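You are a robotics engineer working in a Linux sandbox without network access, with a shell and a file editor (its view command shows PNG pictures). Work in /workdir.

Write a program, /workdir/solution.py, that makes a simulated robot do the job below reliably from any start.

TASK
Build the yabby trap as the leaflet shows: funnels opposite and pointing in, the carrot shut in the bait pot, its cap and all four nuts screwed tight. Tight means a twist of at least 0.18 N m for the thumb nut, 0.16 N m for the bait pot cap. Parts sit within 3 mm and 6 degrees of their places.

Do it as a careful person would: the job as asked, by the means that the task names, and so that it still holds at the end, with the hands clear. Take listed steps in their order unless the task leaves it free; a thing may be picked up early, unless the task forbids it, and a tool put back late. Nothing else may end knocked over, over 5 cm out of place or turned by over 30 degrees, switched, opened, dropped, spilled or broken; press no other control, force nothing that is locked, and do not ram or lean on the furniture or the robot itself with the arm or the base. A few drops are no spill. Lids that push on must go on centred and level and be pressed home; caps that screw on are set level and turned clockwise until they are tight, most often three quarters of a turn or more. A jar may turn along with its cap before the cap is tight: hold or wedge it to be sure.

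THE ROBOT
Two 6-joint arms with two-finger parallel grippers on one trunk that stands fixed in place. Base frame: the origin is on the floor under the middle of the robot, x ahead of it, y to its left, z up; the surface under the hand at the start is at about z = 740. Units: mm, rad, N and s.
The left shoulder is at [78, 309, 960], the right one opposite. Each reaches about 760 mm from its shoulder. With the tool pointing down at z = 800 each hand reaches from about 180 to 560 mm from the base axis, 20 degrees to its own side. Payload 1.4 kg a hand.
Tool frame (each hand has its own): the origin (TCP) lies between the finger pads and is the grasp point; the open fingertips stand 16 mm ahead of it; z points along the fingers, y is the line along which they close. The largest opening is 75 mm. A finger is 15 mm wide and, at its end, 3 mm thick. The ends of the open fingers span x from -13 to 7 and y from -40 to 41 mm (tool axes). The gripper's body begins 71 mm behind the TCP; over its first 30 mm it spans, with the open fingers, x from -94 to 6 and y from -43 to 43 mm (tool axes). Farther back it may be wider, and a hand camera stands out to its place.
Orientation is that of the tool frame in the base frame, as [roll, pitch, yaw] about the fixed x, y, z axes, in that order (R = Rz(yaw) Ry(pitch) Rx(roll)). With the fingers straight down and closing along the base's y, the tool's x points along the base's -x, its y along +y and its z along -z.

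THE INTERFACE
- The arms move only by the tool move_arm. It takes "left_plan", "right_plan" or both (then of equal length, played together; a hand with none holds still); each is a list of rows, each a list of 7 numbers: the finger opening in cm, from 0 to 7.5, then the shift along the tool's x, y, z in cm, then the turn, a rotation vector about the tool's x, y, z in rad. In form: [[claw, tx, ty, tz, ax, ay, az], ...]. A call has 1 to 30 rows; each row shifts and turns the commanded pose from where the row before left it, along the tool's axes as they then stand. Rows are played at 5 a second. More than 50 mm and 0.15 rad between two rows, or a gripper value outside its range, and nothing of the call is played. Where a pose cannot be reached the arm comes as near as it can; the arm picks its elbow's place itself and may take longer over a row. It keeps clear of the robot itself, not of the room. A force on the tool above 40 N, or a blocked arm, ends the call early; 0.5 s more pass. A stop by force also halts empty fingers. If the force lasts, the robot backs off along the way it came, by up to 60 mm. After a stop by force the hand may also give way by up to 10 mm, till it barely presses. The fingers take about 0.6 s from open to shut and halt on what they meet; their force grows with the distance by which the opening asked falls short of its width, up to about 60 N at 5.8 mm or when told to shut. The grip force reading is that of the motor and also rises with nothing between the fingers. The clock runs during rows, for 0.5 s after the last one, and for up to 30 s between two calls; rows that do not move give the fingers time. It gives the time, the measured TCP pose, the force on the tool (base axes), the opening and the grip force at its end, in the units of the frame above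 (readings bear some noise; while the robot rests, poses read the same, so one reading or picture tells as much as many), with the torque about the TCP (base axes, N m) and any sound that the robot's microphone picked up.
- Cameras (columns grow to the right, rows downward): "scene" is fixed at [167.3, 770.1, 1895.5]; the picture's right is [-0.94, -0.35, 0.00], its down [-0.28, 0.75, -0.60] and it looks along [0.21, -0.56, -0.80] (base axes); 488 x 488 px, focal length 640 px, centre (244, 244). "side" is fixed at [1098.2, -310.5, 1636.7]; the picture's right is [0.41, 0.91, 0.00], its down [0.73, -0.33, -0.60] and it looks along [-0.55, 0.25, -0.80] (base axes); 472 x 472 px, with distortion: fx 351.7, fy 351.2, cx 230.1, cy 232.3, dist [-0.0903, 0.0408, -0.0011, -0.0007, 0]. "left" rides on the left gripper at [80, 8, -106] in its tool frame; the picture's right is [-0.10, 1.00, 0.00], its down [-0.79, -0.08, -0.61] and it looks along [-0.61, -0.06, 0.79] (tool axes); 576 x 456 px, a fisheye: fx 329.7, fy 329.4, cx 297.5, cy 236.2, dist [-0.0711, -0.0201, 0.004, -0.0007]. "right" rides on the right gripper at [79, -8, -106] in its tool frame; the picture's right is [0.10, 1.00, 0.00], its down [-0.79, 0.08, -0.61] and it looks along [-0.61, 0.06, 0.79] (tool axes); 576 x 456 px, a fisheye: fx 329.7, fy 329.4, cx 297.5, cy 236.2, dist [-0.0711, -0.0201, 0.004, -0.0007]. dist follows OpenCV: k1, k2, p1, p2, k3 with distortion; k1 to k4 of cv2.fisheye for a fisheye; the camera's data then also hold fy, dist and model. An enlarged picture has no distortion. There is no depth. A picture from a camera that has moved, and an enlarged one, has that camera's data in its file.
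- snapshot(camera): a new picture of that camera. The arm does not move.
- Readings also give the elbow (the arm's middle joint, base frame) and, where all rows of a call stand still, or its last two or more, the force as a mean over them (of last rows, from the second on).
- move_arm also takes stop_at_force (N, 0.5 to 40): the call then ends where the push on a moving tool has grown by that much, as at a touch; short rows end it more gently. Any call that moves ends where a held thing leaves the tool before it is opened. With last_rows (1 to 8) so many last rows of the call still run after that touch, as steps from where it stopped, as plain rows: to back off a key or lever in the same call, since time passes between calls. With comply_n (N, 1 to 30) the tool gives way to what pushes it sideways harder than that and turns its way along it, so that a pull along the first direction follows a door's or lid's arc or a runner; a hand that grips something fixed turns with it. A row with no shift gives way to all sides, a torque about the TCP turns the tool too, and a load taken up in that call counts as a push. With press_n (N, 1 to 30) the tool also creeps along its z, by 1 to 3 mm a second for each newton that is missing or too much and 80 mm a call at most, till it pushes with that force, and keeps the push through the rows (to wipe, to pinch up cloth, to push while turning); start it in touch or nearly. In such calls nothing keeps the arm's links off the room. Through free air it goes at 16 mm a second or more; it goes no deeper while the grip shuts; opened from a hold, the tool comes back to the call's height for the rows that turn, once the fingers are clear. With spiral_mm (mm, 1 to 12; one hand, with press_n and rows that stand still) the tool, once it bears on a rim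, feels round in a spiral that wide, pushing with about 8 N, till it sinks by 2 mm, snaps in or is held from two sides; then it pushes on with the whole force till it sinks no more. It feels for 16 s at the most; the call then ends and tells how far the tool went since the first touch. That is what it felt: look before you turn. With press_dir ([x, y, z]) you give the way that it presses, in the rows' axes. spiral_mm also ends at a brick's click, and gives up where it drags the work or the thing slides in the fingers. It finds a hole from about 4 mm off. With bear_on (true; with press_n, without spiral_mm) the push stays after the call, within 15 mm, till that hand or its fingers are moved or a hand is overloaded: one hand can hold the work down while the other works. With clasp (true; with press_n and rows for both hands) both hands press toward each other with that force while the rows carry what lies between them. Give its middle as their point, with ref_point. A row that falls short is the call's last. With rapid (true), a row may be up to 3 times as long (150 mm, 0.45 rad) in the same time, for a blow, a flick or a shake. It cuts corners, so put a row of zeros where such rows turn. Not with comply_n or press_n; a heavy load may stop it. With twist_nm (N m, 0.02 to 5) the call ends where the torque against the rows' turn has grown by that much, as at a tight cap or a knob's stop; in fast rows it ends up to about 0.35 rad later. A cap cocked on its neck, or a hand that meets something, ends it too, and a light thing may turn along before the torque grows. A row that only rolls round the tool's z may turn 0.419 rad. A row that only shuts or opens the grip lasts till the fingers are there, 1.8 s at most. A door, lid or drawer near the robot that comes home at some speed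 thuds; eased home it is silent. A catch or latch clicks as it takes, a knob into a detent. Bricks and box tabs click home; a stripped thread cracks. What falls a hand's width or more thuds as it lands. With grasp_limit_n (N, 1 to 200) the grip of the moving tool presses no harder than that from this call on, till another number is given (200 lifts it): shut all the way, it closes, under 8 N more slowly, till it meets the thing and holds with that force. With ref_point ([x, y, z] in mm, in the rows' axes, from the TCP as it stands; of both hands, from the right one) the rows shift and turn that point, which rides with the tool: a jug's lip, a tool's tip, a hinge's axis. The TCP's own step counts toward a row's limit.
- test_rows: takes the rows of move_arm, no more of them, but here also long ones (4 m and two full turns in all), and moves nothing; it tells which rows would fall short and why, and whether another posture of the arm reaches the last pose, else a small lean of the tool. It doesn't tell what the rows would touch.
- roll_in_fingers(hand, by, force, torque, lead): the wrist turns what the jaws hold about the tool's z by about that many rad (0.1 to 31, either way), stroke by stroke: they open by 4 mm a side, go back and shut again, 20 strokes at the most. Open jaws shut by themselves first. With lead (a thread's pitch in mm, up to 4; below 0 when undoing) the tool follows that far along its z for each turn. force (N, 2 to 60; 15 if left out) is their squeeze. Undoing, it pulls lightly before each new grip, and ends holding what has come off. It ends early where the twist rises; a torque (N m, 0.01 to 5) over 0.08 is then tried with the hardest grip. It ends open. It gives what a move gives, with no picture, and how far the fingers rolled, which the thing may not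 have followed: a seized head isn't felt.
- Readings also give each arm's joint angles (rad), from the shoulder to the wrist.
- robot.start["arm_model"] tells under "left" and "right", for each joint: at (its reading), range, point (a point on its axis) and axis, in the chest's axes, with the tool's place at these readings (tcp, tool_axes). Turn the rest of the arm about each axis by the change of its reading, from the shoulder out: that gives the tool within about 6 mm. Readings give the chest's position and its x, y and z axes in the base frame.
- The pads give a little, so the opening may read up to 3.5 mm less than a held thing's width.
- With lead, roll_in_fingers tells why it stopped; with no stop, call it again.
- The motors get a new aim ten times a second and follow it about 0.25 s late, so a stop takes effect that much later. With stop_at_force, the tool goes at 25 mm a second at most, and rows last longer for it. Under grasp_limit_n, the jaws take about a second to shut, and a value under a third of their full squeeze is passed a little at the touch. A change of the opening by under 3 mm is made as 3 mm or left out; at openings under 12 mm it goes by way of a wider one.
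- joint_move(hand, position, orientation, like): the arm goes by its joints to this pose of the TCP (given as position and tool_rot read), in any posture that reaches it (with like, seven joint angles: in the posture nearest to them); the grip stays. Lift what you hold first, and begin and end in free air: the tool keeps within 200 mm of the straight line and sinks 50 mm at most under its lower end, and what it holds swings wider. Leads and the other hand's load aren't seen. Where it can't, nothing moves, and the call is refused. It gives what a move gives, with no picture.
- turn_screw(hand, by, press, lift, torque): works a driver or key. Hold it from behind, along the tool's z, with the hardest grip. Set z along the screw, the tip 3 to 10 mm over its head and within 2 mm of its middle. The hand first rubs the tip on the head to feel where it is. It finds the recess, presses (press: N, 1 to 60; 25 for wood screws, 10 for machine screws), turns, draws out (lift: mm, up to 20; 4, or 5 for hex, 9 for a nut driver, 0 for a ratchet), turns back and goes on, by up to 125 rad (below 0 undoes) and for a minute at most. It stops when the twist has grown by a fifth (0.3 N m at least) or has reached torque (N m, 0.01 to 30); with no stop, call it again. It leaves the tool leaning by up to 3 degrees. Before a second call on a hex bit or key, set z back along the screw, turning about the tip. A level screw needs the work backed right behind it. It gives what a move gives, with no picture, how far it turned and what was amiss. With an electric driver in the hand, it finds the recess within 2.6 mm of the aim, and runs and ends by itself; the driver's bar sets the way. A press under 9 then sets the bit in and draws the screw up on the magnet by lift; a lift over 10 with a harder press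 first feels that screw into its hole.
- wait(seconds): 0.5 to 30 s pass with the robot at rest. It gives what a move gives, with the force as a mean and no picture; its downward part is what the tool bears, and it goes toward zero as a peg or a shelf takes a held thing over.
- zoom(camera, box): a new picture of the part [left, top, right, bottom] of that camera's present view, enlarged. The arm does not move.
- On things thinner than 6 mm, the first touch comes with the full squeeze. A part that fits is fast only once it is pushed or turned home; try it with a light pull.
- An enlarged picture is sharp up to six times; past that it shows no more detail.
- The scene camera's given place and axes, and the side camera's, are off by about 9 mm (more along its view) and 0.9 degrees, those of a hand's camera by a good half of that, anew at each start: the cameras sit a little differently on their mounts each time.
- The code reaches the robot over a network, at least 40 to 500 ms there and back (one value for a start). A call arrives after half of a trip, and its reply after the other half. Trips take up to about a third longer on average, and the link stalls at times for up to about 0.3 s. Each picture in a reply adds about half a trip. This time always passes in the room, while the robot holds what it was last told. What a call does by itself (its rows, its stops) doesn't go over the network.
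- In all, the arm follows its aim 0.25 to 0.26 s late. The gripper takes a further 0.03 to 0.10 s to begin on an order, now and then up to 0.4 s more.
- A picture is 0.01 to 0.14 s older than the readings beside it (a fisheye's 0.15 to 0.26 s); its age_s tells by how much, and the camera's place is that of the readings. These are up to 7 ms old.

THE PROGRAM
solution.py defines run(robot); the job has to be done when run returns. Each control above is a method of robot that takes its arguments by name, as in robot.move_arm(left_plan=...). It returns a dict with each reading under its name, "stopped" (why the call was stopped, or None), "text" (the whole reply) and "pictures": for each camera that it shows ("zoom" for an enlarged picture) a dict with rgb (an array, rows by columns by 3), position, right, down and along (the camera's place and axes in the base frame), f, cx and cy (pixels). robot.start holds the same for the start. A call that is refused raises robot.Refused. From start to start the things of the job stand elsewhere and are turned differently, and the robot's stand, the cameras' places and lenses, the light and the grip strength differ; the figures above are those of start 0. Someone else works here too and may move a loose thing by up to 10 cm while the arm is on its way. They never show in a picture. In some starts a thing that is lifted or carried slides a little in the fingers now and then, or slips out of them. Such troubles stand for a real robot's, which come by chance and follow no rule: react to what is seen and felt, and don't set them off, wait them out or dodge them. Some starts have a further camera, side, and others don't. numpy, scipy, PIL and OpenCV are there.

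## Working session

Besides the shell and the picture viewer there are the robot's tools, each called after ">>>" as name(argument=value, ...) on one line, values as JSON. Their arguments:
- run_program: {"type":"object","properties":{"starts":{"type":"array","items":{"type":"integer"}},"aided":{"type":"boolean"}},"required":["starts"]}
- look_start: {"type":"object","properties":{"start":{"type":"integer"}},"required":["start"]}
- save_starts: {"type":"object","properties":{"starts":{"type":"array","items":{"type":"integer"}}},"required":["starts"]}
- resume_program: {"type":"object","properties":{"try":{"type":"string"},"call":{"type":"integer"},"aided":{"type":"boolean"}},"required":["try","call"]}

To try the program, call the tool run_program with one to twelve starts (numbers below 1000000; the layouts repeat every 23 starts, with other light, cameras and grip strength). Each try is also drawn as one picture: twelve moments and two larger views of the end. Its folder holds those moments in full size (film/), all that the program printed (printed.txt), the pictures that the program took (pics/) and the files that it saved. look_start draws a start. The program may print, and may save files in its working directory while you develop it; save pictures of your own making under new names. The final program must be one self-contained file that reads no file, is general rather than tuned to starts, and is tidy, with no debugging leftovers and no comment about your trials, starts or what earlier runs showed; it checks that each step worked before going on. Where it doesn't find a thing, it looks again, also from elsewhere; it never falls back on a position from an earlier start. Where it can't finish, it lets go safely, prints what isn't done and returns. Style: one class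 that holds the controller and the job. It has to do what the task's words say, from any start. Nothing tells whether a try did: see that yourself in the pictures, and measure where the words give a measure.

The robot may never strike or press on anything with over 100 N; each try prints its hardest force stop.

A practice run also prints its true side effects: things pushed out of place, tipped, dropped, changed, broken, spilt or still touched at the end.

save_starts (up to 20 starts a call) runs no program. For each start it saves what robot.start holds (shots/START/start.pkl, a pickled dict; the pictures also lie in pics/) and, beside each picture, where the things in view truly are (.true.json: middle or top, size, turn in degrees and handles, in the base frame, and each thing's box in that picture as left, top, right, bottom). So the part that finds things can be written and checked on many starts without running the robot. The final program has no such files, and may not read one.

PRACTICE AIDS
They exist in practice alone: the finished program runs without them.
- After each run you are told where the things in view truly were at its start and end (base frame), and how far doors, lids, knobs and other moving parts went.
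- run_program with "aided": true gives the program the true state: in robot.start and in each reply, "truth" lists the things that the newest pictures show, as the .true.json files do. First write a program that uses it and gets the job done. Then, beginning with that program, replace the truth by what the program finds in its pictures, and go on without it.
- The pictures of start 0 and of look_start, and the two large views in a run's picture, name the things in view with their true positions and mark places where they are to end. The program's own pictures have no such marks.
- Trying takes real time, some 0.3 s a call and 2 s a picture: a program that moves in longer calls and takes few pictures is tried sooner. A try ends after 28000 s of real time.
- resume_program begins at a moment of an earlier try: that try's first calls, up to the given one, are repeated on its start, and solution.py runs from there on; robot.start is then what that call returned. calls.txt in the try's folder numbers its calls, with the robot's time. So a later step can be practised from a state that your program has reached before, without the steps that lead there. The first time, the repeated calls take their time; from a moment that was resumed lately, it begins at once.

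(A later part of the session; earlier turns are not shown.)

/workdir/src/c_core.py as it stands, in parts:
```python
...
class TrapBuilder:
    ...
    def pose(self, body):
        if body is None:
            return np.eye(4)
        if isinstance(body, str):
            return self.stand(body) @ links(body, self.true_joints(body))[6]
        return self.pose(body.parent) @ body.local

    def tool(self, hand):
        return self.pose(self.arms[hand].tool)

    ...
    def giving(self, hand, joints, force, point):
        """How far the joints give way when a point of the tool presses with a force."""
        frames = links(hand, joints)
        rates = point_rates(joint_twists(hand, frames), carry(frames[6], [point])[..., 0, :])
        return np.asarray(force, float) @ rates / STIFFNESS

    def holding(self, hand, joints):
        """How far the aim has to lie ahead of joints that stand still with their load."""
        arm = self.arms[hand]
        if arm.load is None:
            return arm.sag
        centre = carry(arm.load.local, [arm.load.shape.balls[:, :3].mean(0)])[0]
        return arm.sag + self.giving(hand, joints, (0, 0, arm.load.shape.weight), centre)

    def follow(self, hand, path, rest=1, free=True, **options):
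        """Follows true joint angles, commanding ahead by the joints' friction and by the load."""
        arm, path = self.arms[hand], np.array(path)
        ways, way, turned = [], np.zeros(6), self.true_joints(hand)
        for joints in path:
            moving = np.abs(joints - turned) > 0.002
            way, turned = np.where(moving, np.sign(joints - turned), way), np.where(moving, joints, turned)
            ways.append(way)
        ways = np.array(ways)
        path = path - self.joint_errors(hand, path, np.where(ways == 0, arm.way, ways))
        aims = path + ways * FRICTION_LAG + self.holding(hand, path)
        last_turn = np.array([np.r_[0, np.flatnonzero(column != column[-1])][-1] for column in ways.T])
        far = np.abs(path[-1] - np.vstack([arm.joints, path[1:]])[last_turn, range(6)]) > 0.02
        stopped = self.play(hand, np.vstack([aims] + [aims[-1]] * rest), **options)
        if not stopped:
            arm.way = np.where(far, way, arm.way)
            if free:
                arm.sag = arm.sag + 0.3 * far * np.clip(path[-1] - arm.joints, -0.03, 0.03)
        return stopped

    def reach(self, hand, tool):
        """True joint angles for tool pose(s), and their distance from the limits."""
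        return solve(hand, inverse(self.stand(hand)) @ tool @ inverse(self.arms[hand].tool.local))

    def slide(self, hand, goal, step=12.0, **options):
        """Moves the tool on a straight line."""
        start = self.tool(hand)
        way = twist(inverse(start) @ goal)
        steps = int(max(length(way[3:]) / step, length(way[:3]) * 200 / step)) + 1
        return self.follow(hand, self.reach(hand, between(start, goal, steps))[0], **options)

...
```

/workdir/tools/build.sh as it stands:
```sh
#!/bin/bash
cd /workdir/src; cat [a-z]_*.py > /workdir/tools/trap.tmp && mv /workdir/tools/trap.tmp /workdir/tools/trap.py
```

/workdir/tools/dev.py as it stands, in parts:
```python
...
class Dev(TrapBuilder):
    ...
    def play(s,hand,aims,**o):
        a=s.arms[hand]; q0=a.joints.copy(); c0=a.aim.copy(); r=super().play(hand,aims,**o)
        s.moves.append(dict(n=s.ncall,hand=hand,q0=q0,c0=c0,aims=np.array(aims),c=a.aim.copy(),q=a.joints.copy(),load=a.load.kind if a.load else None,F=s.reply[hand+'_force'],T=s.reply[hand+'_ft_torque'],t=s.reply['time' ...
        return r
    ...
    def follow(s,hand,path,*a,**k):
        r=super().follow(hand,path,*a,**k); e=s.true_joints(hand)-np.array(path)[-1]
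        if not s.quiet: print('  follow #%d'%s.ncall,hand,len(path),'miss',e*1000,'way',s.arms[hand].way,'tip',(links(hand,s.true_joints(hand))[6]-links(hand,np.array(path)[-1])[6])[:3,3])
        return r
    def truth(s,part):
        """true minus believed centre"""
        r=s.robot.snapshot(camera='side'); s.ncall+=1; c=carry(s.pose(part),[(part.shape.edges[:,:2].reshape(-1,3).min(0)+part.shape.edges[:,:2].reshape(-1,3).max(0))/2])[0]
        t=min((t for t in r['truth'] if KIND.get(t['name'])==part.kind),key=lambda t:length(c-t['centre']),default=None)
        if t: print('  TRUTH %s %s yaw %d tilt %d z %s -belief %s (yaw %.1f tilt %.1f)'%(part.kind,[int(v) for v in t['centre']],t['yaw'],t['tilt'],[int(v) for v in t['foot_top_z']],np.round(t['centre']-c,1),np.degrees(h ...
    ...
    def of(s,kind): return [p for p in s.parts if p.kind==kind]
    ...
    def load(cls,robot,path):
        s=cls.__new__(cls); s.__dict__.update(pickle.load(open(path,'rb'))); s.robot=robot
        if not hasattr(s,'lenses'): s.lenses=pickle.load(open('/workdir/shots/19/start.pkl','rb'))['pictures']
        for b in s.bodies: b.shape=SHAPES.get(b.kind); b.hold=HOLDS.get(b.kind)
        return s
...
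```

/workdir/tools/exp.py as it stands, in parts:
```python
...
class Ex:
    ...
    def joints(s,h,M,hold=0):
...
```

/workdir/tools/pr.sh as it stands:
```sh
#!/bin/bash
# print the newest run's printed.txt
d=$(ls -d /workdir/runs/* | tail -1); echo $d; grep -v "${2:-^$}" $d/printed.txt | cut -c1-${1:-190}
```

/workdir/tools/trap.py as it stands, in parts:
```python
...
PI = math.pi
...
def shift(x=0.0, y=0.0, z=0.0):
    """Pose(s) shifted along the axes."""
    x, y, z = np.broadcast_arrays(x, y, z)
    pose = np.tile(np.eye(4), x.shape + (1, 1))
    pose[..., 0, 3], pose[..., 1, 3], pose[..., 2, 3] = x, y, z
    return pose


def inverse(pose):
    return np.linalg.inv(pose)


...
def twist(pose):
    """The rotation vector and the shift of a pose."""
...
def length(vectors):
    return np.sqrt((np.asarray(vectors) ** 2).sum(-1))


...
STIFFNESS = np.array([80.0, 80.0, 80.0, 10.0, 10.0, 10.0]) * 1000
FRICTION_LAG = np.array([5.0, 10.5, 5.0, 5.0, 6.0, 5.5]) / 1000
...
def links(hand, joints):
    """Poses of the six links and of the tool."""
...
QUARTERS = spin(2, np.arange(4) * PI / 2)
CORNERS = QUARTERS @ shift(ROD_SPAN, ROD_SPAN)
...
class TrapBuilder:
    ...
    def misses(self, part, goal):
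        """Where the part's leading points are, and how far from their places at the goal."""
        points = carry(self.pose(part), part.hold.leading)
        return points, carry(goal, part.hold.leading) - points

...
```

```bash
/workdir/tools/pr.sh 200 | tr -s ' '
```

```text
/workdir/runs/017_start19
q [ 0.8 0.8 0.6 1.2 1.1 -0.7] hold [-1.6 -6.1 1.7 -9.9 -3.4 -1.4] lag [ -1.9 8.7 -11.1 1.2 -3.2 -0.5]
centre aim [-1.6 -6.1 1.7 -9.9 -3.4 -1.4] q [ 0.5 13.0 -32.3 19.1 0.2 0.5] late [ 0 2 -4 2 0 -1]
J4 aim [-1.6 -6.1 1.7 -5.6 -3.4 -1.4] q [ 0.7 7.6 -21.6 11.5 1.3 1.7] late [ 0 -5 11 -8 1 1]
J4 aim [-1.6 -6.1 1.7 -1.3 -3.4 -1.4] q [ 1.1 5.1 1.3 2.7 1.1 1.0] late [ 0 0 1 0 0 0]
J4 aim [-1.6 -6.1 1.7 3.0 -3.4 -1.4] q [ 0.4 17.5 -44.5 36.6 0.4 0.9] late [ 0 0 -1 1 0 0]
J4 aim [-1.6 -6.1 1.7 7.3 -3.4 -1.4] q [ 1.1 8.6 -5.3 15.9 0.7 0.6] late [ 0 -1 2 -1 0 0]
J4 aim [-1.6 -6.1 1.7 11.6 -3.4 -1.4] q [ 0.6 5.1 -1.2 20.4 1.3 0.5] late [-2 -1 -3 1 -1 -2]
J4 aim [-1.6 -6.1 1.7 15.8 -3.4 -1.4] q [ 0.4 5.9 1.6 17.0 1.2 0.3] late [ 0 -1 1 -1 0 0]
J4 aim [-1.6 -6.1 1.7 20.1 -3.4 -1.4] q [ 0.8 8.0 -17.1 37.3 1.7 0.6] late [ 0 0 -1 1 0 0]
J4 aim [-1.6 -6.1 1.7 14.1 -3.4 -1.4] q [ 0.3 8.0 -17.1 36.7 0.8 0.5] late [ 0 0 0 0 0 0]
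J4 aim [-1.6 -6.1 1.7 8.1 -3.4 -1.4] q [ 0.8 8.6 -16.4 20.4 0.3 -0.0] late [ 0 0 1 -1 0 0]
J4 aim [-1.6 -6.1 1.7 2.1 -3.4 -1.4] q [ 0.5 11.3 -31.8 30.5 -0.0 0.1] late [ 0 1 -2 1 -1 -1]
J4 aim [-1.6 -6.1 1.7 -3.9 -3.4 -1.4] q [ -0.2 9.6 -25.1 16.9 1.7 0.1] late [ 2 -3 2 -3 1 0]
J4 aim [-1.6 -6.1 1.7 -9.9 -3.4 -1.4] q [ 1.1 8.7 -17.0 1.9 2.4 2.0] late [ 3 5 -11 8 1 0]
J4 aim [ -1.6 -6.1 1.7 -15.9 -3.4 -1.4] q [ 0.9 10.6 -27.0 7.2 2.4 1.5] late [ 0 -2 4 -3 2 1]
J4 aim [ -1.6 -6.1 1.7 -21.9 -3.4 -1.4] q [ 1.4 7.3 -10.3 -8.8 2.0 1.4] late [ 0 2 -5 3 0 0]
J4 aim [ -1.6 -6.1 1.7 -27.9 -3.4 -1.4] q [ 0.9 8.2 -27.7 -6.1 1.4 1.7] late [ 0 -2 5 -4 0 1]
J4 aim [ -1.6 -6.1 1.7 -33.9 -3.4 -1.4] q [ 1.3 13.6 -40.1 0.5 1.9 1.5] late [ 0 2 -5 3 0 0]
J4 aim [ -1.6 -6.1 1.7 -39.9 -3.4 -1.4] q [ 0.7 5.5 -7.9 -28.8 1.2 1.7] late [ 0 0 0 0 0 0]
J4 aim [-1.6 -6.1 1.7 -9.9 -3.4 -1.4] q [ 0.7 2.9 1.5 -5.1 0.8 1.7] late [-1 -2 3 -2 -2 0]
J5 aim [-1.6 -6.1 1.7 -9.9 0.5 -1.4] q [-0.4 0.6 6.3 -8.5 1.9 1.2] late [ 0 -2 4 -3 2 1]
J5 aim [-1.6 -6.1 1.7 -9.9 4.4 -1.4] q [-0.1 0.8 5.5 -8.1 2.0 1.5] late [ 0 -3 5 -4 2 1]
J5 aim [-1.6 -6.1 1.7 -9.9 8.2 -1.4] q [ 0.3 1.4 -7.9 -3.4 7.9 1.2] late [-2 -4 12 -7 1 1]
J5 aim [-1.6 -6.1 1.7 -9.9 12.1 -1.4] q [ 0.3 1.1 -6.9 -4.1 7.9 1.2] late [ 0 0 0 0 0 0]
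J5 aim [-1.6 -6.1 1.7 -9.9 15.9 -1.4] q [ 1.0 6.5 -19.2 4.9 15.1 0.6] late [ 1 -1 1 0 0 1]
J5 aim [-1.6 -6.1 1.7 -9.9 19.8 -1.4] q [ 0.3 7.6 -21.1 6.1 14.7 -0.1] late [ 0 0 0 0 0 0]
J5 aim [-1.6 -6.1 1.7 -9.9 23.6 -1.4] q [ 0.8 4.7 -10.2 -0.7 24.7 2.0] late [ 2 -5 8 -5 2 1]
J5 aim [-1.6 -6.1 1.7 -9.9 18.2 -1.4] q [ 2.0 4.2 -9.3 -1.6 25.3 3.1] late [ 0 0 0 0 0 0]
J5 aim [-1.6 -6.1 1.7 -9.9 12.8 -1.4] q [ 0.3 7.4 -22.2 11.3 16.6 -0.2] late [-2 3 -6 5 -2 -2]
J5 aim [-1.6 -6.1 1.7 -9.9 7.4 -1.4] q [ 2.0 4.1 -15.7 6.2 19.1 2.0] late [ 1 -3 5 -4 2 1]
J5 aim [-1.6 -6.1 1.7 -9.9 2.0 -1.4] q [ 1.1 10.1 -36.5 20.0 13.6 0.2] late [ 0 -1 2 -2 0 0]
J5 aim [-1.6 -6.1 1.7 -9.9 -3.4 -1.4] q [ -0.3 6.7 -21.2 5.7 1.8 0.4] late [ 0 -3 5 -3 -2 0]
J5 aim [-1.6 -6.1 1.7 -9.9 -8.8 -1.4] q [ 0.4 5.3 -18.2 3.8 2.2 1.1] late [ 0 0 1 -1 0 0]
J5 aim [ -1.6 -6.1 1.7 -9.9 -14.2 -1.4] q [ -0.2 10.2 -21.2 10.3 -10.4 -0.5] late [ 1 4 -11 5 -7 -1]
J5 aim [ -1.6 -6.1 1.7 -9.9 -19.6 -1.4] q [ 1.6 5.2 -13.0 5.4 -8.5 0.9] late [-1 1 0 0 -1 -1]
J5 aim [ -1.6 -6.1 1.7 -9.9 -25.0 -1.4] q [ 1.8 5.8 -14.1 5.9 -8.4 1.0] late [ 0 0 0 0 0 0]
J5 aim [ -1.6 -6.1 1.7 -9.9 -30.4 -1.4] q [ 1.1 8.0 -19.2 9.0 -19.9 2.1] late [ 0 0 -1 1 0 0]
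J5 aim [-1.6 -6.1 1.7 -9.9 -3.4 -1.4] q [ 0.0 6.8 -16.1 5.1 -6.4 1.2] late [-2 4 -9 5 -1 -1]
J3 aim [-1.6 -6.1 6.0 -9.9 -3.4 -1.4] q [ -0.1 5.6 -11.9 8.2 -6.9 -0.0] late [ 0 1 -10 5 -1 0]
J3 aim [-1.6 -6.1 10.3 -9.9 -3.4 -1.4] q [-1.0 4.5 7.8 -2.9 -7.3 -0.0] late [-1 2 -3 3 -2 -1]
J3 aim [-1.6 -6.1 14.5 -9.9 -3.4 -1.4] q [ 0.0 3.7 -2.0 9.2 -5.8 1.0] late [ 0 0 -1 1 0 0]
J3 aim [-1.6 -6.1 18.8 -9.9 -3.4 -1.4] q [ 1.2 1.5 9.1 -1.4 -3.7 2.6] late [ 0 0 1 -1 0 0]
J3 aim [-1.6 -6.1 23.1 -9.9 -3.4 -1.4] q [ 0.2 14.8 -21.4 24.7 -5.9 0.4] late [ 0 0 0 0 0 0]
J3 aim [-1.6 -6.1 27.4 -9.9 -3.4 -1.4] q [ 0.6 11.6 -1.8 11.2 -6.0 1.1] late [ 0 0 2 -1 -1 1]
J3 aim [-1.6 -6.1 31.7 -9.9 -3.4 -1.4] q [ 0.2 13.8 6.8 6.1 -7.8 -0.8] late [ 0 0 -1 1 0 0]
J3 aim [-1.6 -6.1 25.7 -9.9 -3.4 -1.4] q [ 0.3 15.4 -11.2 17.8 -5.6 0.4] late [ 0 0 -1 1 0 0]
J3 aim [-1.6 -6.1 19.7 -9.9 -3.4 -1.4] q [ 0.3 14.7 -15.6 16.7 -6.5 -0.1] late [ 0 0 0 0 0 0]
J3 aim [-1.6 -6.1 13.7 -9.9 -3.4 -1.4] q [ -0.1 10.6 -12.2 11.3 -6.2 0.5] late [ 0 -3 6 -4 2 1]
J3 aim [-1.6 -6.1 7.7 -9.9 -3.4 -1.4] q [ -0.6 18.1 -33.7 21.5 -6.7 -0.6] late [ 2 6 -10 7 0 -1]
J3 aim [-1.6 -6.1 1.7 -9.9 -3.4 -1.4] q [ 0.1 19.6 -37.2 21.0 -5.5 -0.6] late [ 0 1 -3 2 0 -2]
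J3 aim [-1.6 -6.1 -4.3 -9.9 -3.4 -1.4] q [ -0.0 17.1 -33.3 18.1 -6.9 0.0] late [ 0 0 0 0 0 0]
J3 aim [ -1.6 -6.1 -10.3 -9.9 -3.4 -1.4] q [ 0.0 14.5 -27.7 9.4 -5.3 1.7] late [ 1 -4 8 -6 1 2]
J3 aim [ -1.6 -6.1 -16.3 -9.9 -3.4 -1.4] q [ 0.7 15.6 -47.4 14.7 -4.9 1.0] late [ 0 -1 3 -2 0 0]
J3 aim [ -1.6 -6.1 -22.3 -9.9 -3.4 -1.4] q [ 0.3 17.5 -54.2 17.3 -5.5 1.8] late [ 0 1 -2 2 0 0]
J3 aim [ -1.6 -6.1 -28.3 -9.9 -3.4 -1.4] q [ 0.1 6.2 -27.6 -4.6 -6.3 -0.1] late [ 0 0 1 -1 0 0]
J3 aim [-1.6 -6.1 1.7 -9.9 -3.4 -1.4] q [-1.0 1.7 7.5 -5.4 -5.9 0.0] late [ 0 1 -2 1 0 0]
J2 aim [-1.6 -1.8 1.7 -9.9 -3.4 -1.4] q [ -0.5 7.1 -16.4 10.0 -5.5 0.2] late [ 1 -1 1 -2 0 0]
J2 aim [-1.6 2.5 1.7 -9.9 -3.4 -1.4] q [-1.1 4.0 -5.6 1.1 -4.3 0.2] late [ 0 3 -6 5 1 0]
J2 aim [-1.6 6.8 1.7 -9.9 -3.4 -1.4] q [-1.1 8.9 -2.9 1.6 -5.3 1.4] late [ 0 -1 3 -2 0 0]
J2 aim [-1.6 11.1 1.7 -9.9 -3.4 -1.4] q [-1.4 15.9 -8.9 5.6 -6.2 -0.2] late [ -1 6 -17 13 -1 -1]
J2 aim [-1.6 15.4 1.7 -9.9 -3.4 -1.4] q [-1.8 16.9 -8.9 7.7 -6.6 -0.2] late [ 0 -3 5 -4 -1 0]
J2 aim [-1.6 19.6 1.7 -9.9 -3.4 -1.4] q [-0.8 18.8 -8.0 3.9 -5.4 -0.6] late [ 0 0 1 -1 0 0]
J2 aim [-1.6 23.9 1.7 -9.9 -3.4 -1.4] q [-1.2 16.6 -2.5 0.1 -4.7 1.0] late [ 1 -2 5 -3 0 1]
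J2 aim [-1.6 17.9 1.7 -9.9 -3.4 -1.4] q [-1.2 27.1 -5.3 3.4 -6.1 -1.3] late [-2 1 4 0 -2 -1]
J2 aim [-1.6 11.9 1.7 -9.9 -3.4 -1.4] q [ -1.1 27.1 -19.9 12.3 -4.4 0.3] late [ 1 -4 6 -5 2 1]
J2 aim [-1.6 5.9 1.7 -9.9 -3.4 -1.4] q [ -1.0 24.7 -14.5 10.7 -6.0 -0.1] late [ 0 1 -2 1 0 0]
J2 aim [-1.6 -0.1 1.7 -9.9 -3.4 -1.4] q [-1.6 22.3 -9.4 4.5 -5.2 -0.7] late [-1 -1 2 -2 1 0]
J2 aim [-1.6 -6.1 1.7 -9.9 -3.4 -1.4] q [ -1.2 24.0 -23.2 14.3 -4.1 0.6] late [ 0 0 -1 1 2 0]
J2 aim [ -1.6 -12.1 1.7 -9.9 -3.4 -1.4] q [-0.7 8.6 -9.1 3.6 -5.0 0.6] late [ 0 0 1 -1 0 0]
J2 aim [ -1.6 -18.1 1.7 -9.9 -3.4 -1.4] q [ -2.3 10.9 -21.1 13.9 -5.8 -1.0] late [ 0 -1 2 -1 -1 -1]
J2 aim [ -1.6 -24.1 1.7 -9.9 -3.4 -1.4] q [ -1.3 7.5 -46.1 21.6 -5.0 -0.5] late [ 0 4 -7 5 1 0]
J2 aim [ -1.6 -30.1 1.7 -9.9 -3.4 -1.4] q [ -0.4 5.0 -42.4 21.6 -3.2 1.1] late [ 0 0 1 -1 0 0]
J2 aim [ -1.6 -36.1 1.7 -9.9 -3.4 -1.4] q [ -0.9 3.9 -44.1 23.0 -4.9 -0.2] late [ 0 0 -1 1 0 0]
J2 aim [-1.6 -6.1 1.7 -9.9 -3.4 -1.4] q [ -1.0 9.9 -44.8 28.0 -5.1 -0.8] late [ 0 5 -9 7 1 -1]
ring aim [-1.6 -6.1 1.7 -9.9 -3.4 -1.4] q [ -1.5 27.1 -83.3 50.2 1.9 -0.2] late [ 0 -4 3 -2 0 1]
ring aim [-1.6 -6.1 1.7 -9.9 -3.4 -1.4] q [ -0.2 17.2 -37.8 24.6 -1.4 -3.4] late [ 0 1 -3 2 0 0]
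ring aim [ -2.6 -6.5 11.5 -11.6 -3.3 4.1] q [ 0.6 24.0 -39.3 23.7 2.0 8.0] late [ 0 -1 3 -2 0 0]
ring aim [ 2.1 -8.1 8.7 -8.0 2.4 1.0] q [ 4.1 4.3 -26.2 26.5 9.5 4.4] late [ 0 -1 0 -1 1 0]
ring aim [ 1.6 -9.0 7.4 -12.7 -3.1 2.9] q [ 0.8 11.7 -30.2 20.6 -2.2 4.5] late [ 1 -1 -1 0 0 0]
ring aim [-2.9 -5.6 1.7 -9.2 -1.0 -7.4] q [ -4.3 14.2 -16.7 13.5 1.9 -5.8] late [ 0 2 -4 3 0 0]
ring aim [ -3.7 2.2 -6.1 -12.4 -0.2 -8.8] q [ -3.9 22.0 -27.9 15.5 6.6 -7.4] late [ 0 -4 7 -6 0 2]
ring aim [ -5.0 -9.3 8.0 -13.3 -0.8 -3.9] q [ -4.3 11.7 -24.1 16.0 5.3 -4.3] late [-1 2 -5 7 -1 -1]
```

```bash
cd /workdir; cat > solution.py <<'E'
import sys; sys.path.insert(0,'/workdir/tools')
from dev import *
def run(robot):
    np.set_printoptions(precision=1,sign=' ',floatmode='fixed')
    s=Dev.load(robot,'/workdir/runs/016_start19/hover1.pkl'); base=s.of('base')[0]; h='left'; a=s.arms[h]; s.quiet=True
    s.slide(h,shift(z=25)@s.tool(h),rest=3); q0=a.joints.copy(); c=q0+s.holding(h,q0)
    rep=lambda:np.delete(s.reply['left_joint angles'],2)
    r0=rep(); print(q0*1000,r0*1000); P0=links(h,q0)[6]; L=[]
    def go(aims,tag):
        s.play(h,aims)
        print(tag,'aim',np.round((a.aim-q0)*1e3).astype(int),'q',np.round((a.joints-q0)*1e3).astype(int),'rep',np.round((rep()-r0)*1e3).astype(int),'tcp',links(h,a.joints)[6][:3,3]-P0[:3,3],'cmd',links(h,a.aim)[6][:3,3]-P0[:3,3])
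    go([c]*2,'centre')
    for j in (3,1):
        top=(30,30,30,30,27,27)[j]
        for v in list(np.linspace(0,top,8)[1:])+list(np.linspace(top,-top,11)[1:])+[0]:
            go([c+np.eye(6)[j]*v/1e3]*2,'J%d'%(j+1))
E
```

```text
(no output)
```

>>> resume_program(try="016_start19", call=61)

```text
start 19: the program ran to its end; ended at 156 s after 38 calls; force stops 0; side effects: yt post0 is still touched; picture: runs/018_start19/film.png
truly, at the start (base frame, mm): yabby trap base middle [301.0, 7.0, 811.0], turned -177.0 degrees; corner post middle [362.0, 451.0, 796.0], turned -102.0 degrees; mesh wall middle [556.0, 143.0, 800.0], turned 2.0 degrees; corner post middle [420.0, 386.0, 796.0], turned -99.0 degrees; mesh wall middle [554.0, 197.0, 800.0], turned 2.0 degrees; corner post middle [465.0, 511.0, 796.0], turned -89.0 degrees; funnel wall middle [551.0, 260.0, 800.0], turned 2.0 degrees; corner post middle [354.0, 334.0, 796.0], turned -70.0 degrees; funnel wall middle [550.0, 314.0, 800.0], turned 2.0 degrees; carrot chunk middle [428.0, -336.0, 764.0], turned -105.0 degrees; top rim middle [767.0, -253.0, 764.0], turned -5.0 degrees; thumb nut middle [344.0, -422.0, 746.0], turned 110.0 degrees; thumb nut middle [302.0, -204.0, 746.0], turned 41.0 degrees; thumb nut middle [543.0, -369.0, 746.0], turned -108.0 degrees; thumb nut middle [521.0, -574.0, 746.0], turned -37.0 degrees; bait pot cap middle [497.0, -134.0, 752.0], turned -16.0 degrees
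truly, at the end (base frame, mm): yabby trap base middle [302.0, 7.0, 811.0], turned -177.0 degrees; corner post middle [421.0, -103.0, 975.0], turned -177.0 degrees; mesh wall middle [556.0, 143.0, 800.0], turned 2.0 degrees; corner post middle [420.0, 386.0, 796.0], turned -99.0 degrees; mesh wall middle [554.0, 197.0, 800.0], turned 2.0 degrees; corner post middle [465.0, 511.0, 796.0], turned -89.0 degrees; funnel wall middle [551.0, 260.0, 800.0], turned 2.0 degrees; corner post middle [195.0, -110.0, 806.0], turned -88.0 degrees; funnel wall middle [550.0, 314.0, 800.0], turned 2.0 degrees; carrot chunk middle [428.0, -336.0, 764.0], turned -105.0 degrees; top rim middle [767.0, -253.0, 764.0], turned -5.0 degrees; thumb nut middle [344.0, -422.0, 746.0], turned 110.0 degrees; thumb nut middle [302.0, -204.0, 746.0], turned 41.0 degrees; thumb nut middle [543.0, -369.0, 746.0], turned -108.0 degrees; thumb nut middle [521.0, -574.0, 746.0], turned -37.0 degrees; bait pot cap middle [497.0, -134.0, 752.0], turned -16.0 degrees
 -6   2 -10  -3  -1] q [ -1  10 -14   4  -1  -1] rep [ -2   7 -10   0   0   0] tcp [ 1.3 -0.9 -0.7] cmd [ 1.5 -1.0  3.6]
J2 aim [ -2  -2   2 -10  -3  -1] q [-1  9  0 -4  1  0] rep [-2  7  6 -9  0  0] tcp [ 1.3 -0.6 -4.6] cmd [ 1.6 -1.1  1.4]
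J2 aim [ -2   2   2 -10  -3  -1] q [  2  14 -17   8   2   2] rep [  0  15 -21  12   0   0] tcp [ 0.3 -1.1 -2.7] cmd [ 1.8 -1.2 -0.9]
J2 aim [ -2   7   2 -10  -3  -1] q [  1  16 -20   5   1   1] rep [  0  15 -19   3   0   0] tcp [ 1.4 -1.6 -2.5] cmd [ 1.9 -1.3 -3.1]
J2 aim [ -2  11   2 -10  -3  -1] q [ 2 11 -9  0  2  1] rep [  0  15 -17   5   0   0] tcp [ 0.8 -1.6 -2.7] cmd [ 2.0 -1.4 -5.3]
J2 aim [ -2  15   2 -10  -3  -1] q [ -1  15   9 -10   2   1] rep [ -2  13  11 -11   0  -2] tcp [  1.6  -0.6 -10.0] cmd [ 2.1 -1.5 -7.5]
J2 aim [ -2  20   2 -10  -3  -1] q [  0  32 -32  18   0   0] rep [ -2  29 -26  14   0   0] tcp [ 1.3 -1.0 -8.1] cmd [ 2.2 -1.6 -9.8]
J2 aim [ -2  24   2 -10  -3  -1] q [  1  26 -14   1   1   1] rep [  0  27 -15   3   0   0] tcp [ 1.6 -2.0 -9.2] cmd [  2.3  -1.7 -12.0]
J2 aim [ -2  18   2 -10  -3  -1] q [  1  29 -25  14   3   3] rep [  0  29 -24  14   0   0] tcp [ 0.7 -1.1 -8.5] cmd [ 2.2 -1.6 -8.9]
J2 aim [ -2  12   2 -10  -3  -1] q [ 1 24 -8 -2  2  1] rep [  0  26 -14   2   0   0] tcp [ 1.6 -1.7 -9.8] cmd [ 2.0 -1.4 -5.8]
J2 aim [ -2   6   2 -10  -3  -1] q [  1  30 -39  19   0   1] rep [  0  29 -40  19   0   0] tcp [ 1.3 -1.9 -4.7] cmd [ 1.9 -1.3 -2.6]
J2 aim [ -2   0   2 -10  -3  -1] q [  1  23 -19   6   1   2] rep [  0  24 -22   9   0   0] tcp [ 1.3 -1.7 -6.0] cmd [ 1.7 -1.1  0.5]
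J2 aim [ -2  -6   2 -10  -3  -1] q [ -1  18 -32   8  -1   1] rep [ -2  15 -29   7  -1   0] tcp [ 2.7 -2.0  0.3] cmd [ 1.5 -1.0  3.6]
J2 aim [ -2 -12   2 -10  -3  -1] q [  0  14 -22   6  -1   0] rep [ -2  13 -19   3  -1   0] tcp [ 1.6 -1.6 -0.8] cmd [ 1.3 -0.8  6.7]
J2 aim [ -2 -18   2 -10  -3  -1] q [  1  13 -23  12   0   2] rep [  0  13 -24  12  -1   0] tcp [ 0.2 -1.0 -0.7] cmd [ 1.1 -0.6  9.8]
J2 aim [ -2 -24   2 -10  -3  -1] q [  0 -11   7 -11   0   3] rep [ -2 -11   6  -9  -1   0] tcp [ 0.5 -0.6  4.4] cmd [ 0.9 -0.4 12.9]
J2 aim [ -2 -30   2 -10  -3  -1] q [  0 -12 -13   4   1   0] rep [ -2 -13 -12   3   0   0] tcp [ 0.3 -0.1 10.0] cmd [ 0.7 -0.2 16.0]
J2 aim [ -2 -36   2 -10  -3  -1] q [  0 -21  -9  -2   1   2] rep [ -2 -21  -8  -4  -1   0] tcp [ 0.6 -0.4 13.9] cmd [  0.4   0.1  19.2]
J2 aim [ -2  -6   2 -10  -3  -1] q [  0   0 -28  15   2   2] rep [ -2   0 -28  16   0   0] tcp [ 0.6  0.1  7.9] cmd [ 1.5 -1.0  3.6]
```

```bash
/workdir/tools/pr.sh 200 | tr -s ' ' | head -24
```

```text
/workdir/runs/018_start19
[ 752.6 833.4 633.7 1167.1 1139.8 -673.9] [ 754.0 833.0 635.0 1166.0 1141.0 -672.0]
centre aim [ -2 -6 2 -10 -3 -1] q [ 1 8 -24 14 1 2] rep [ 0 7 -22 12 0 0] tcp [ 0.1 -0.6 2.5] cmd [ 1.5 -1.0 3.6]
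J4 aim [-2 -6 2 -6 -3 -1] q [ 0 8 -22 12 1 1] rep [ -2 5 -17 9 -1 0] tcp [ 0.4 -0.5 2.0] cmd [ 0.8 -0.3 3.2]
J4 aim [-2 -6 2 -1 -3 -1] q [ 2 7 -13 10 2 2] rep [ 0 5 -7 7 0 0] tcp [-0.6 -0.3 -0.6] cmd [ 0.1 0.3 2.8]
J4 aim [-2 -6 2 3 -3 -1] q [ 2 7 -15 16 1 1] rep [ 0 3 -8 12 0 0] tcp [-1.7 0.1 -0.2] cmd [-0.6 1.0 2.5]
J4 aim [-2 -6 2 7 -3 -1] q [ 1 5 -9 12 1 1] rep [ 0 5 -8 12 -1 -2] tcp [-1.1 0.7 -0.6] cmd [-1.3 1.7 2.1]
J4 aim [-2 -6 2 12 -3 -1] q [ 1 7 -15 26 2 1] rep [ -2 7 -12 24 -1 -2] tcp [-2.6 2.3 -1.1] cmd [-2.0 2.3 1.8]
J4 aim [-2 -6 2 16 -3 -1] q [ 0 2 4 17 0 1] rep [-2 3 0 19 -1 -2] tcp [-3.1 3.0 -3.6] cmd [-2.7 3.0 1.4]
J4 aim [-2 -6 2 20 -3 -1] q [ 0 3 2 24 1 1] rep [-2 5 -1 26 -1 -2] tcp [-4.0 3.9 -4.2] cmd [-3.4 3.6 1.0]
J4 aim [-2 -6 2 14 -3 -1] q [ 1 10 -33 40 1 1] rep [ 0 8 -31 40 0 -2] tcp [-3.4 2.6 1.9] cmd [-2.4 2.7 1.5]
J4 aim [-2 -6 2 8 -3 -1] q [ 1 9 -31 36 2 1] rep [ 0 8 -29 37 0 -2] tcp [-2.7 2.2 2.1] cmd [-1.4 1.8 2.0]
J4 aim [-2 -6 2 2 -3 -1] q [ 0 9 -25 22 0 0] rep [ -2 8 -24 21 0 -2] tcp [-0.7 0.8 1.5] cmd [-0.4 0.9 2.6]
J4 aim [-2 -6 2 -4 -3 -1] q [ 0 16 -47 33 1 2] rep [ -2 17 -49 35 0 -2] tcp [-0.1 0.3 3.8] cmd [ 0.5 -0.0 3.1]
J4 aim [ -2 -6 2 -10 -3 -1] q [ 0 12 -16 4 1 1] rep [ -2 12 -17 7 0 0] tcp [ 1.2 -1.2 -1.1] cmd [ 1.5 -1.0 3.6]
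J4 aim [ -2 -6 2 -16 -3 -1] q [ -1 16 -30 7 1 1] rep [ -2 12 -21 2 0 0] tcp [ 2.9 -1.7 1.0] cmd [ 2.5 -1.9 4.1]
J4 aim [ -2 -6 2 -22 -3 -1] q [ 0 10 -15 -6 1 1] rep [ -2 10 -15 -5 0 0] tcp [ 2.9 -2.5 -0.2] cmd [ 3.5 -2.8 4.7]
J4 aim [ -2 -6 2 -28 -3 -1] q [ 1 6 -6 -21 0 1] rep [ 0 5 -3 -21 0 0] tcp [ 3.7 -4.2 0.5] cmd [ 4.4 -3.7 5.2]
J4 aim [ -2 -6 2 -34 -3 -1] q [ 0 5 -23 -17 1 3] rep [ -2 8 -31 -12 0 0] tcp [ 5.4 -4.6 6.4] cmd [ 5.4 -4.6 5.8]
J4 aim [ -2 -6 2 -40 -3 -1] q [ 1 6 -23 -19 3 3] rep [ -2 8 -29 -14 0 0] tcp [ 5.2 -5.3 5.8] cmd [ 6.4 -5.5 6.3]
J4 aim [ -2 -6 2 -10 -3 -1] q [ -1 10 -14 4 -1 -1] rep [ -2 7 -10 0 0 0] tcp [ 1.3 -0.9 -0.7] cmd [ 1.5 -1.0 3.6]
J2 aim [ -2 -2 2 -10 -3 -1] q [-1 9 0 -4 1 0] rep [-2 7 6 -9 0 0] tcp [ 1.3 -0.6 -4.6] cmd [ 1.6 -1.1 1.4]
J2 aim [ -2 2 2 -10 -3 -1] q [ 2 14 -17 8 2 2] rep [ 0 15 -21 12 0 0] tcp [ 0.3 -1.1 -2.7] cmd [ 1.8 -1.2 -0.9]
J2 aim [ -2 7 2 -10 -3 -1] q [ 1 16 -20 5 1 1] rep [ 0 15 -19 3 0 0] tcp [ 1.4 -1.6 -2.5] cmd [ 1.9 -1.3 -3.1]
```

```bash
cd /workdir; cat > solution.py <<'E'
import sys; sys.path.insert(0,'/workdir/tools')
from dev import *
def run(robot):
    np.set_printoptions(precision=1,sign=' ',floatmode='fixed')
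    s=Dev.load(robot,'/workdir/runs/016_start19/hover1.pkl'); base=s.of('base')[0]; h='left'; a=s.arms[h]; s.quiet=True; part=a.load
    seat=min((c@q for c in CORNERS for q in QUARTERS),key=lambda m:length(twist(inverse(s.pose(base)@m@shift(z=142))@s.pose(part))*[100,100,100,1,1,1]))
    at=lambda z,o=(0,0):shift(o[0],o[1],z)@s.pose(base)@seat@shift(z=142)
    tool=lambda z,o=(0,0):at(z,o)@inverse(part.local)
    where=lambda:-s.misses(part,at(0))[1][0]
    for k,o in enumerate([(0,0),(0,0),(2,0),(-2,0),(0,2),(0,-2),(3,0),(-3,0),(0,3),(0,-3),(2.5,2.5),(-2.5,2.5),(2.5,-2.5),(-2.5,-2.5),(4.5,0),(0,4.5)]):
        s.slide(h,shift(z=12-where()[2])@s.tool(h),step=8,rest=0); s.slide(h,tool(9,o),step=5); w0=where()
        s.slide(h,tool(-8,o),step=4,free=False); w=where(); txt='%s hover %s landed %s F %s'%(o,w0,w,s.reply['left_force'])
        if w[2]>-3.5:
            for R in (3,5,7):
                u=np.linspace(0,1,25)[1:]; r=R*np.minimum(1,np.minimum(u*4,(1-u)*6))
                s.follow(h,s.reach(h,shift(r*np.cos(u*4*PI),r*np.sin(u*4*PI))@tool(-8,o))[0],free=False); w=where(); txt+=' | R%d %s'%(R,w)
                if w[2]<-3.5: break
        print(txt)
        if k%4==3: s.truth(part)
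E
```

```text
(no output)
```

>>> resume_program(try="016_start19", call=61, aided=true)

```text
start 19: the program ran to its end; ended at 388 s after 88 calls; force stops 0; side effects: yt post0 is still touched; picture: runs/019_start19/film.png
truly, at the start (base frame, mm): yabby trap base middle [301.0, 7.0, 811.0], turned -177.0 degrees; corner post middle [362.0, 451.0, 796.0], turned -102.0 degrees; mesh wall middle [556.0, 143.0, 800.0], turned 2.0 degrees; corner post middle [420.0, 386.0, 796.0], turned -99.0 degrees; mesh wall middle [554.0, 197.0, 800.0], turned 2.0 degrees; corner post middle [465.0, 511.0, 796.0], turned -89.0 degrees; funnel wall middle [551.0, 260.0, 800.0], turned 2.0 degrees; corner post middle [354.0, 334.0, 796.0], turned -70.0 degrees; funnel wall middle [550.0, 314.0, 800.0], turned 2.0 degrees; carrot chunk middle [428.0, -336.0, 764.0], turned -105.0 degrees; top rim middle [767.0, -253.0, 764.0], turned -5.0 degrees; thumb nut middle [344.0, -422.0, 746.0], turned 110.0 degrees; thumb nut middle [302.0, -204.0, 746.0], turned 41.0 degrees; thumb nut middle [543.0, -369.0, 746.0], turned -108.0 degrees; thumb nut middle [521.0, -574.0, 746.0], turned -37.0 degrees; bait pot cap middle [497.0, -134.0, 752.0], turned -16.0 degrees
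truly, at the end (base frame, mm): yabby trap base middle [302.0, 7.0, 811.0], turned -177.0 degrees; corner post middle [419.0, -99.0, 928.0], turned -178.0 degrees; mesh wall middle [556.0, 143.0, 800.0], turned 2.0 degrees; corner post middle [420.0, 386.0, 796.0], turned -99.0 degrees; mesh wall middle [554.0, 197.0, 800.0], turned 2.0 degrees; corner post middle [465.0, 511.0, 796.0], turned -89.0 degrees; funnel wall middle [551.0, 260.0, 800.0], turned 2.0 degrees; corner post middle [195.0, -110.0, 806.0], turned -88.0 degrees; funnel wall middle [550.0, 314.0, 800.0], turned 2.0 degrees; carrot chunk middle [428.0, -336.0, 764.0], turned -105.0 degrees; top rim middle [767.0, -253.0, 764.0], turned -5.0 degrees; thumb nut middle [344.0, -422.0, 746.0], turned 110.0 degrees; thumb nut middle [302.0, -204.0, 746.0], turned 41.0 degrees; thumb nut middle [543.0, -369.0, 746.0], turned -108.0 degrees; thumb nut middle [521.0, -574.0, 746.0], turned -37.0 degrees; bait pot cap middle [497.0, -134.0, 752.0], turned -16.0 degrees
(0, 0) hover [ 0.6  0.7  7.5] landed [ 2.3 -1.3  0.8] F [4.9, -4.2, 4.3] | R3 [ 1.6 -2.7  1.0] | R5 [ 2.9 -4.9  0.6] | R7 [ 1.6 -7.2 -2.4]
(0, 0) hover [ 0.3 -0.1  4.3] landed [ 1.4 -1.9  0.2] F [-1.7, 0.6, -0.5] | R3 [ 2.6 -3.3  0.5] | R5 [ 2.2 -4.6  0.7] | R7 [ 1.8 -7.0 -2.4]
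(2, 0) hover [  4.1   1.1  10.5] landed [ 5.1 -1.3  0.9] F [5.3, -3.3, 3.1] | R3 [ 5.9 -1.0  0.9] | R5 [ 7.8 -0.3 -2.0] | R7 [ 8.4  0.2 -2.4]
(-2, 0) hover [-1.6 -1.0  8.7] landed [ 1.1 -3.4  0.4] F [4.2, -4.2, 3.4] | R3 [ 1.3 -3.4  0.3] | R5 [ 1.6 -5.9  1.0] | R7 [ 2.0 -6.9 -2.5]
  TRUTH post [418, -107, 935] yaw -178 tilt 1 z [879, 991] -belief [ 0.2 -0.8 -0.4] (yaw -178.3 tilt 1.5)
(0, 2) hover [ 1.3  3.9  7.4] landed [ 2.5  0.8  0.3] F [4.7, -2.7, 4.4] | R3 [ 3.5 -0.6  0.2] | R5 [ 2.6 -1.4  0.2] | R7 [ 2.6 -3.5  0.1]
(0, -2) hover [ 0.7 -1.5  8.3] landed [ 1.8 -2.6  0.2] F [6.6, -3.9, 4.3] | R3 [ 2.3 -4.3  0.1] | R5 [ 3.1 -6.0  0.3] | R7 [ 1.9 -7.8 -2.8]
(3, 0) hover [ 4.9  0.9  6.2] landed [ 4.8 -0.4  0.1] F [1.8, -0.6, 1.8] | R3 [ 5.6 -1.1  0.3] | R5 [ 7.7 -1.2  0.5] | R7 [ 6.3 -4.6  0.5]
(-3, 0) hover [-3.4  1.5  2.7] landed [-0.8  0.7 -9.2] F [4.3, -2.4, 0.6]
  TRUTH post [418, -100, 928] yaw -177 tilt 1 z [871, 984] -belief [ 2.8  0.2 -0.8] (yaw -177.6 tilt 0.4)
(0, 3) hover [ 0.2  2.8  9.8] landed [  1.0   1.4 -10.5] F [5.4, -5.2, 0.8]
(0, -3) hover [ 1.0 -3.3  9.8] landed [ 2.1 -3.9  0.4] F [4.6, -3.7, 3.8] | R3 [ 3.2 -5.1  0.5] | R5 [ 2.5 -7.0 -2.0] | R7 [ 2.7 -6.8 -2.7]
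(2.5, 2.5) hover [ 2.7  5.1  8.9] landed [ 5.8 -0.5  0.4] F [6.5, -4.1, 3.0] | R3 [ 5.5  0.1  0.2] | R5 [ 8.6  0.3 -2.0] | R7 [ 8.7  0.2 -2.7]
(-2.5, 2.5) hover [-0.5  2.7  5.0] landed [ 0.3  1.6  0.4] F [6.4, -3.7, 5.2] | R3 [ 0.1  1.4 -9.6]
  TRUTH post [418, -99, 927] yaw -178 tilt 0 z [871, 983] -belief [ 2.1 -0.0 -1.4] (yaw -178.1 tilt 0.5)
(2.5, -2.5) hover [ 2.0 -1.7  8.6] landed [ 2.7 -2.1  0.1] F [5.0, -3.6, 4.3] | R3 [ 4.9 -4.5  0.4] | R5 [ 5.9 -7.4  1.2] | R7 [ 2.0 -8.0 -2.8]
(-2.5, -2.5) hover [-0.4 -1.4  3.1] landed [-0.9 -0.8 -9.2] F [6.3, -4.7, 1.8]
(4.5, 0) hover [ 6.9  1.0  9.6] landed [ 7.6 -0.3  0.4] F [6.3, -4.1, 3.2] | R3 [ 9.2  0.4 -2.3] | R5 [ 9.4  0.4 -2.8] | R7 [12.1  0.5 -9.8]
(0, 4.5) hover [ 1.5  4.4  7.9] landed [ 2.3  3.2  0.4] F [5.7, -3.1, 3.6] | R3 [ 2.6  1.7 -0.2] | R5 [ 2.5  2.2 -8.6]
  TRUTH post [419, -99, 928] yaw -178 tilt 0 z [872, 984] -belief [ 0.4 -1.1 -1.4] (yaw -178.2 tilt 0.6)
```

```bash
/workdir/tools/pr.sh 200 | tr -s ' ' | head -8
```

```text
/workdir/runs/019_start19
(0, 0) hover [ 0.6 0.7 7.5] landed [ 2.3 -1.3 0.8] F [4.9, -4.2, 4.3] | R3 [ 1.6 -2.7 1.0] | R5 [ 2.9 -4.9 0.6] | R7 [ 1.6 -7.2 -2.4]
(0, 0) hover [ 0.3 -0.1 4.3] landed [ 1.4 -1.9 0.2] F [-1.7, 0.6, -0.5] | R3 [ 2.6 -3.3 0.5] | R5 [ 2.2 -4.6 0.7] | R7 [ 1.8 -7.0 -2.4]
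(2, 0) hover [ 4.1 1.1 10.5] landed [ 5.1 -1.3 0.9] F [5.3, -3.3, 3.1] | R3 [ 5.9 -1.0 0.9] | R5 [ 7.8 -0.3 -2.0] | R7 [ 8.4 0.2 -2.4]
(-2, 0) hover [-1.6 -1.0 8.7] landed [ 1.1 -3.4 0.4] F [4.2, -4.2, 3.4] | R3 [ 1.3 -3.4 0.3] | R5 [ 1.6 -5.9 1.0] | R7 [ 2.0 -6.9 -2.5]
 TRUTH post [418, -107, 935] yaw -178 tilt 1 z [879, 991] -belief [ 0.2 -0.8 -0.4] (yaw -178.3 tilt 1.5)
(0, 2) hover [ 1.3 3.9 7.4] landed [ 2.5 0.8 0.3] F [4.7, -2.7, 4.4] | R3 [ 3.5 -0.6 0.2] | R5 [ 2.6 -1.4 0.2] | R7 [ 2.6 -3.5 0.1]
(0, -2) hover [ 0.7 -1.5 8.3] landed [ 1.8 -2.6 0.2] F [6.6, -3.9, 4.3] | R3 [ 2.3 -4.3 0.1] | R5 [ 3.1 -6.0 0.3] | R7 [ 1.9 -7.8 -2.8]
```

```bash
cd /workdir; python3 - <<'E'
p='src/c_core.py'; s=open(p).read()
s=s.replace('''    def follow(self, hand, path, rest=1, free=True, **options):
        """Follows true joint angles, commanding ahead by the joints' friction and by the load."""''','''    def follow(self, hand, path, rest=1, free=True, push=0.0, **options):
        """Follows true joint angles, commanding ahead by the joints' friction, the load and a push."""''')
s=s.replace("aims = path + ways * FRICTION_LAG + self.holding(hand, path)","aims = path + ways * FRICTION_LAG + self.holding(hand, path) + push")
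s=s.replace("        return np.asarray(force, float) @ rates / STIFFNESS","        return (np.asarray(force, float)[..., None] * rates).sum(-2) / STIFFNESS")
open(p,'w').write(s)
E
tools/build.sh
cat > solution.py <<'E'
import sys; sys.path.insert(0,'/workdir/tools')
from dev import *
def run(robot):
    np.set_printoptions(precision=1,sign=' ',floatmode='fixed')
    s=Dev.load(robot,'/workdir/runs/016_start19/hover1.pkl'); base=s.of('base')[0]; h='left'; a=s.arms[h]; s.quiet=True; part=a.load
    seat=min((c@q for c in CORNERS for q in QUARTERS),key=lambda m:length(twist(inverse(s.pose(base)@m@shift(z=142))@s.pose(part))*[100,100,100,1,1,1]))
    at=lambda z,o=(0,0):shift(o[0],o[1],z)@s.pose(base)@seat@shift(z=142)
    tool=lambda z,o=(0,0):at(z,o)@inverse(part.local)
    where=lambda:-s.misses(part,at(0))[1][0]
    tip=part.local[:3,3]
    for k,o in enumerate([(2,0),(-3.5,0),(0,3),(0,-2),(3,0),(-4.5,1),(0,4),(0,-3),(2.5,2.5),(-3.5,3.5),(2.5,-2.5),(-3.5,-2.5)]):
        s.slide(h,shift(z=12-where()[2])@s.tool(h),step=8,rest=0); s.slide(h,tool(9,o),step=5); w0=where()
        s.slide(h,tool(-3,o),step=4,free=False); w=where(); txt='%s hover %s landed %s'%(o,w0,w)
        for N,R in ((2,0),(2,2),(2,3.5),(2,5),(3,5)):
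            if w[2]<-3.8: break
            u=np.linspace(0,1,29)[1:]; r=np.minimum(1,np.minimum(u*4,(1-u)*3)); c,sn=np.cos(u*6*PI),np.sin(u*6*PI)
            if R==0: r=r[-1:]; c=c[-1:]; sn=sn[-1:]
            q=s.reach(h,shift(R*r*c,R*r*sn)@tool(0,o))[0]
            F=np.c_[-sn*r*.25*N,c*r*.25*N,-N+0*r]
            s.follow(h,q,free=False,push=s.giving(h,q,F,tip)); w=where(); txt+=' | R%.0f %s'%(R,w)
        print(txt)
        if k%4==3: s.truth(part)
E
```

```text
(no output)
```

>>> resume_program(try="016_start19", call=61, aided=true)

```text
start 19: the program ran to its end; ended at 345 s after 77 calls; force stops 0; side effects: yt post0 is still touched; picture: runs/020_start19/film.png
truly, at the start (base frame, mm): yabby trap base middle [301.0, 7.0, 811.0], turned -177.0 degrees; corner post middle [362.0, 451.0, 796.0], turned -102.0 degrees; mesh wall middle [556.0, 143.0, 800.0], turned 2.0 degrees; corner post middle [420.0, 386.0, 796.0], turned -99.0 degrees; mesh wall middle [554.0, 197.0, 800.0], turned 2.0 degrees; corner post middle [465.0, 511.0, 796.0], turned -89.0 degrees; funnel wall middle [551.0, 260.0, 800.0], turned 2.0 degrees; corner post middle [354.0, 334.0, 796.0], turned -70.0 degrees; funnel wall middle [550.0, 314.0, 800.0], turned 2.0 degrees; carrot chunk middle [428.0, -336.0, 764.0], turned -105.0 degrees; top rim middle [767.0, -253.0, 764.0], turned -5.0 degrees; thumb nut middle [344.0, -422.0, 746.0], turned 110.0 degrees; thumb nut middle [302.0, -204.0, 746.0], turned 41.0 degrees; thumb nut middle [543.0, -369.0, 746.0], turned -108.0 degrees; thumb nut middle [521.0, -574.0, 746.0], turned -37.0 degrees; bait pot cap middle [497.0, -134.0, 752.0], turned -16.0 degrees
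truly, at the end (base frame, mm): yabby trap base middle [302.0, 7.0, 811.0], turned -177.0 degrees; corner post middle [418.0, -100.0, 928.0], turned -177.0 degrees; mesh wall middle [556.0, 143.0, 800.0], turned 2.0 degrees; corner post middle [420.0, 386.0, 796.0], turned -99.0 degrees; mesh wall middle [554.0, 197.0, 800.0], turned 2.0 degrees; corner post middle [465.0, 511.0, 796.0], turned -89.0 degrees; funnel wall middle [551.0, 260.0, 800.0], turned 2.0 degrees; corner post middle [195.0, -110.0, 806.0], turned -88.0 degrees; funnel wall middle [550.0, 314.0, 800.0], turned 2.0 degrees; carrot chunk middle [428.0, -336.0, 764.0], turned -105.0 degrees; top rim middle [767.0, -253.0, 764.0], turned -5.0 degrees; thumb nut middle [344.0, -422.0, 746.0], turned 110.0 degrees; thumb nut middle [302.0, -204.0, 746.0], turned 41.0 degrees; thumb nut middle [543.0, -369.0, 746.0], turned -108.0 degrees; thumb nut middle [521.0, -574.0, 746.0], turned -37.0 degrees; bait pot cap middle [497.0, -134.0, 752.0], turned -16.0 degrees
(2, 0) hover [ 3.1 -0.1 11.3] landed [ 4.0 -1.6  1.2] | R0 [ 3.3 -0.8  0.4] | R2 [ -0.5   2.0 -10.9]
(-3.5, 0) hover [-1.9 -0.9  7.7] landed [-1.5 -0.3  0.5] | R0 [-2.6 -0.9 -0.2] | R2 [-6.3  1.8  0.1] | R4 [-2.0  0.7  0.1] | R5 [-0.4  2.0 -7.7]
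(0, 3) hover [ 1.9  2.8  7.3] landed [ 1.5  1.8 -0.1] | R0 [ 1.3  2.6 -1.9] | R2 [ -0.2   2.0 -10.8]
(0, -2) hover [-0.5 -2.2  8.6] landed [ 1.1 -2.9  0.5] | R0 [-0.0 -1.2 -0.3] | R2 [-1.2 -1.7  0.2] | R4 [ -1.0   1.1 -10.4]
  TRUTH post [418, -100, 926] yaw -177 tilt 1 z [870, 982] -belief [ 2.3  0.5 -1.6] (yaw -177.5 tilt 1.1)
(3, 0) hover [ 3.8  0.4  4.9] landed [ 3.2 -0.8  0.8] | R0 [ 3.0 -0.8 -0.2] | R2 [-0.7  2.1 -8.6]
(-4.5, 1) hover [-4.8 -0.1  8.0] landed [-5.1 -0.5  0.7] | R0 [-6.0  1.4 -0.0] | R2 [-5.6  1.4  0.3] | R4 [-3.8  1.7 -0.6] | R5 [-0.7  1.7 -8.2]
(0, 4) hover [ 0.5  4.2  8.9] landed [ 1.5  2.4  0.6] | R0 [ 0.7  4.2 -0.0] | R2 [-1.9  5.4 -0.0] | R4 [-0.2  4.6  0.4] | R5 [ 0.9  2.6 -7.1]
(0, -3) hover [ 0.7 -3.8 12.9] landed [ 1.3 -4.0  0.8] | R0 [ 0.3 -3.1  0.3] | R2 [-1.2 -3.1 -0.2] | R4 [-0.8  1.1 -9.8]
  TRUTH post [418, -100, 926] yaw -177 tilt 2 z [870, 983] -belief [ 2.0  0.9 -2.1] (yaw -177.1 tilt 1.5)
(2.5, 2.5) hover [ 2.9  3.0  4.8] landed [ 4.4  1.6  0.6] | R0 [ 3.4  2.6 -0.3] | R2 [-0.5  3.3 -0.3] | R4 [-0.4  2.0 -7.9]
(-3.5, 3.5) hover [-4.1  2.7  7.6] landed [-2.5  2.0  0.7] | R0 [-2.8  3.0  0.1] | R2 [-3.2  1.7  0.1] | R4 [-1.8  4.0 -0.3] | R5 [-0.3  5.5  0.3] | R5 [-0.5  4.7  0.5]
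(2.5, -2.5) hover [ 1.7 -2.2  9.9] landed [ 3.4 -3.8  0.5] | R0 [ 2.8 -2.9 -0.1] | R2 [ 0.6 -2.2 -0.0] | R4 [-0.4  1.0 -9.5]
(-3.5, -2.5) hover [-4.8 -3.0  4.7] landed [-3.2 -4.5  0.4] | R0 [-3.5 -4.1  0.4] | R2 [-5.0 -2.5  0.1] | R4 [-1.1  1.2 -8.3]
  TRUTH post [418, -100, 928] yaw -177 tilt 2 z [872, 984] -belief [ 2.8  0.7 -1.7] (yaw -177.0 tilt 1.3)
```

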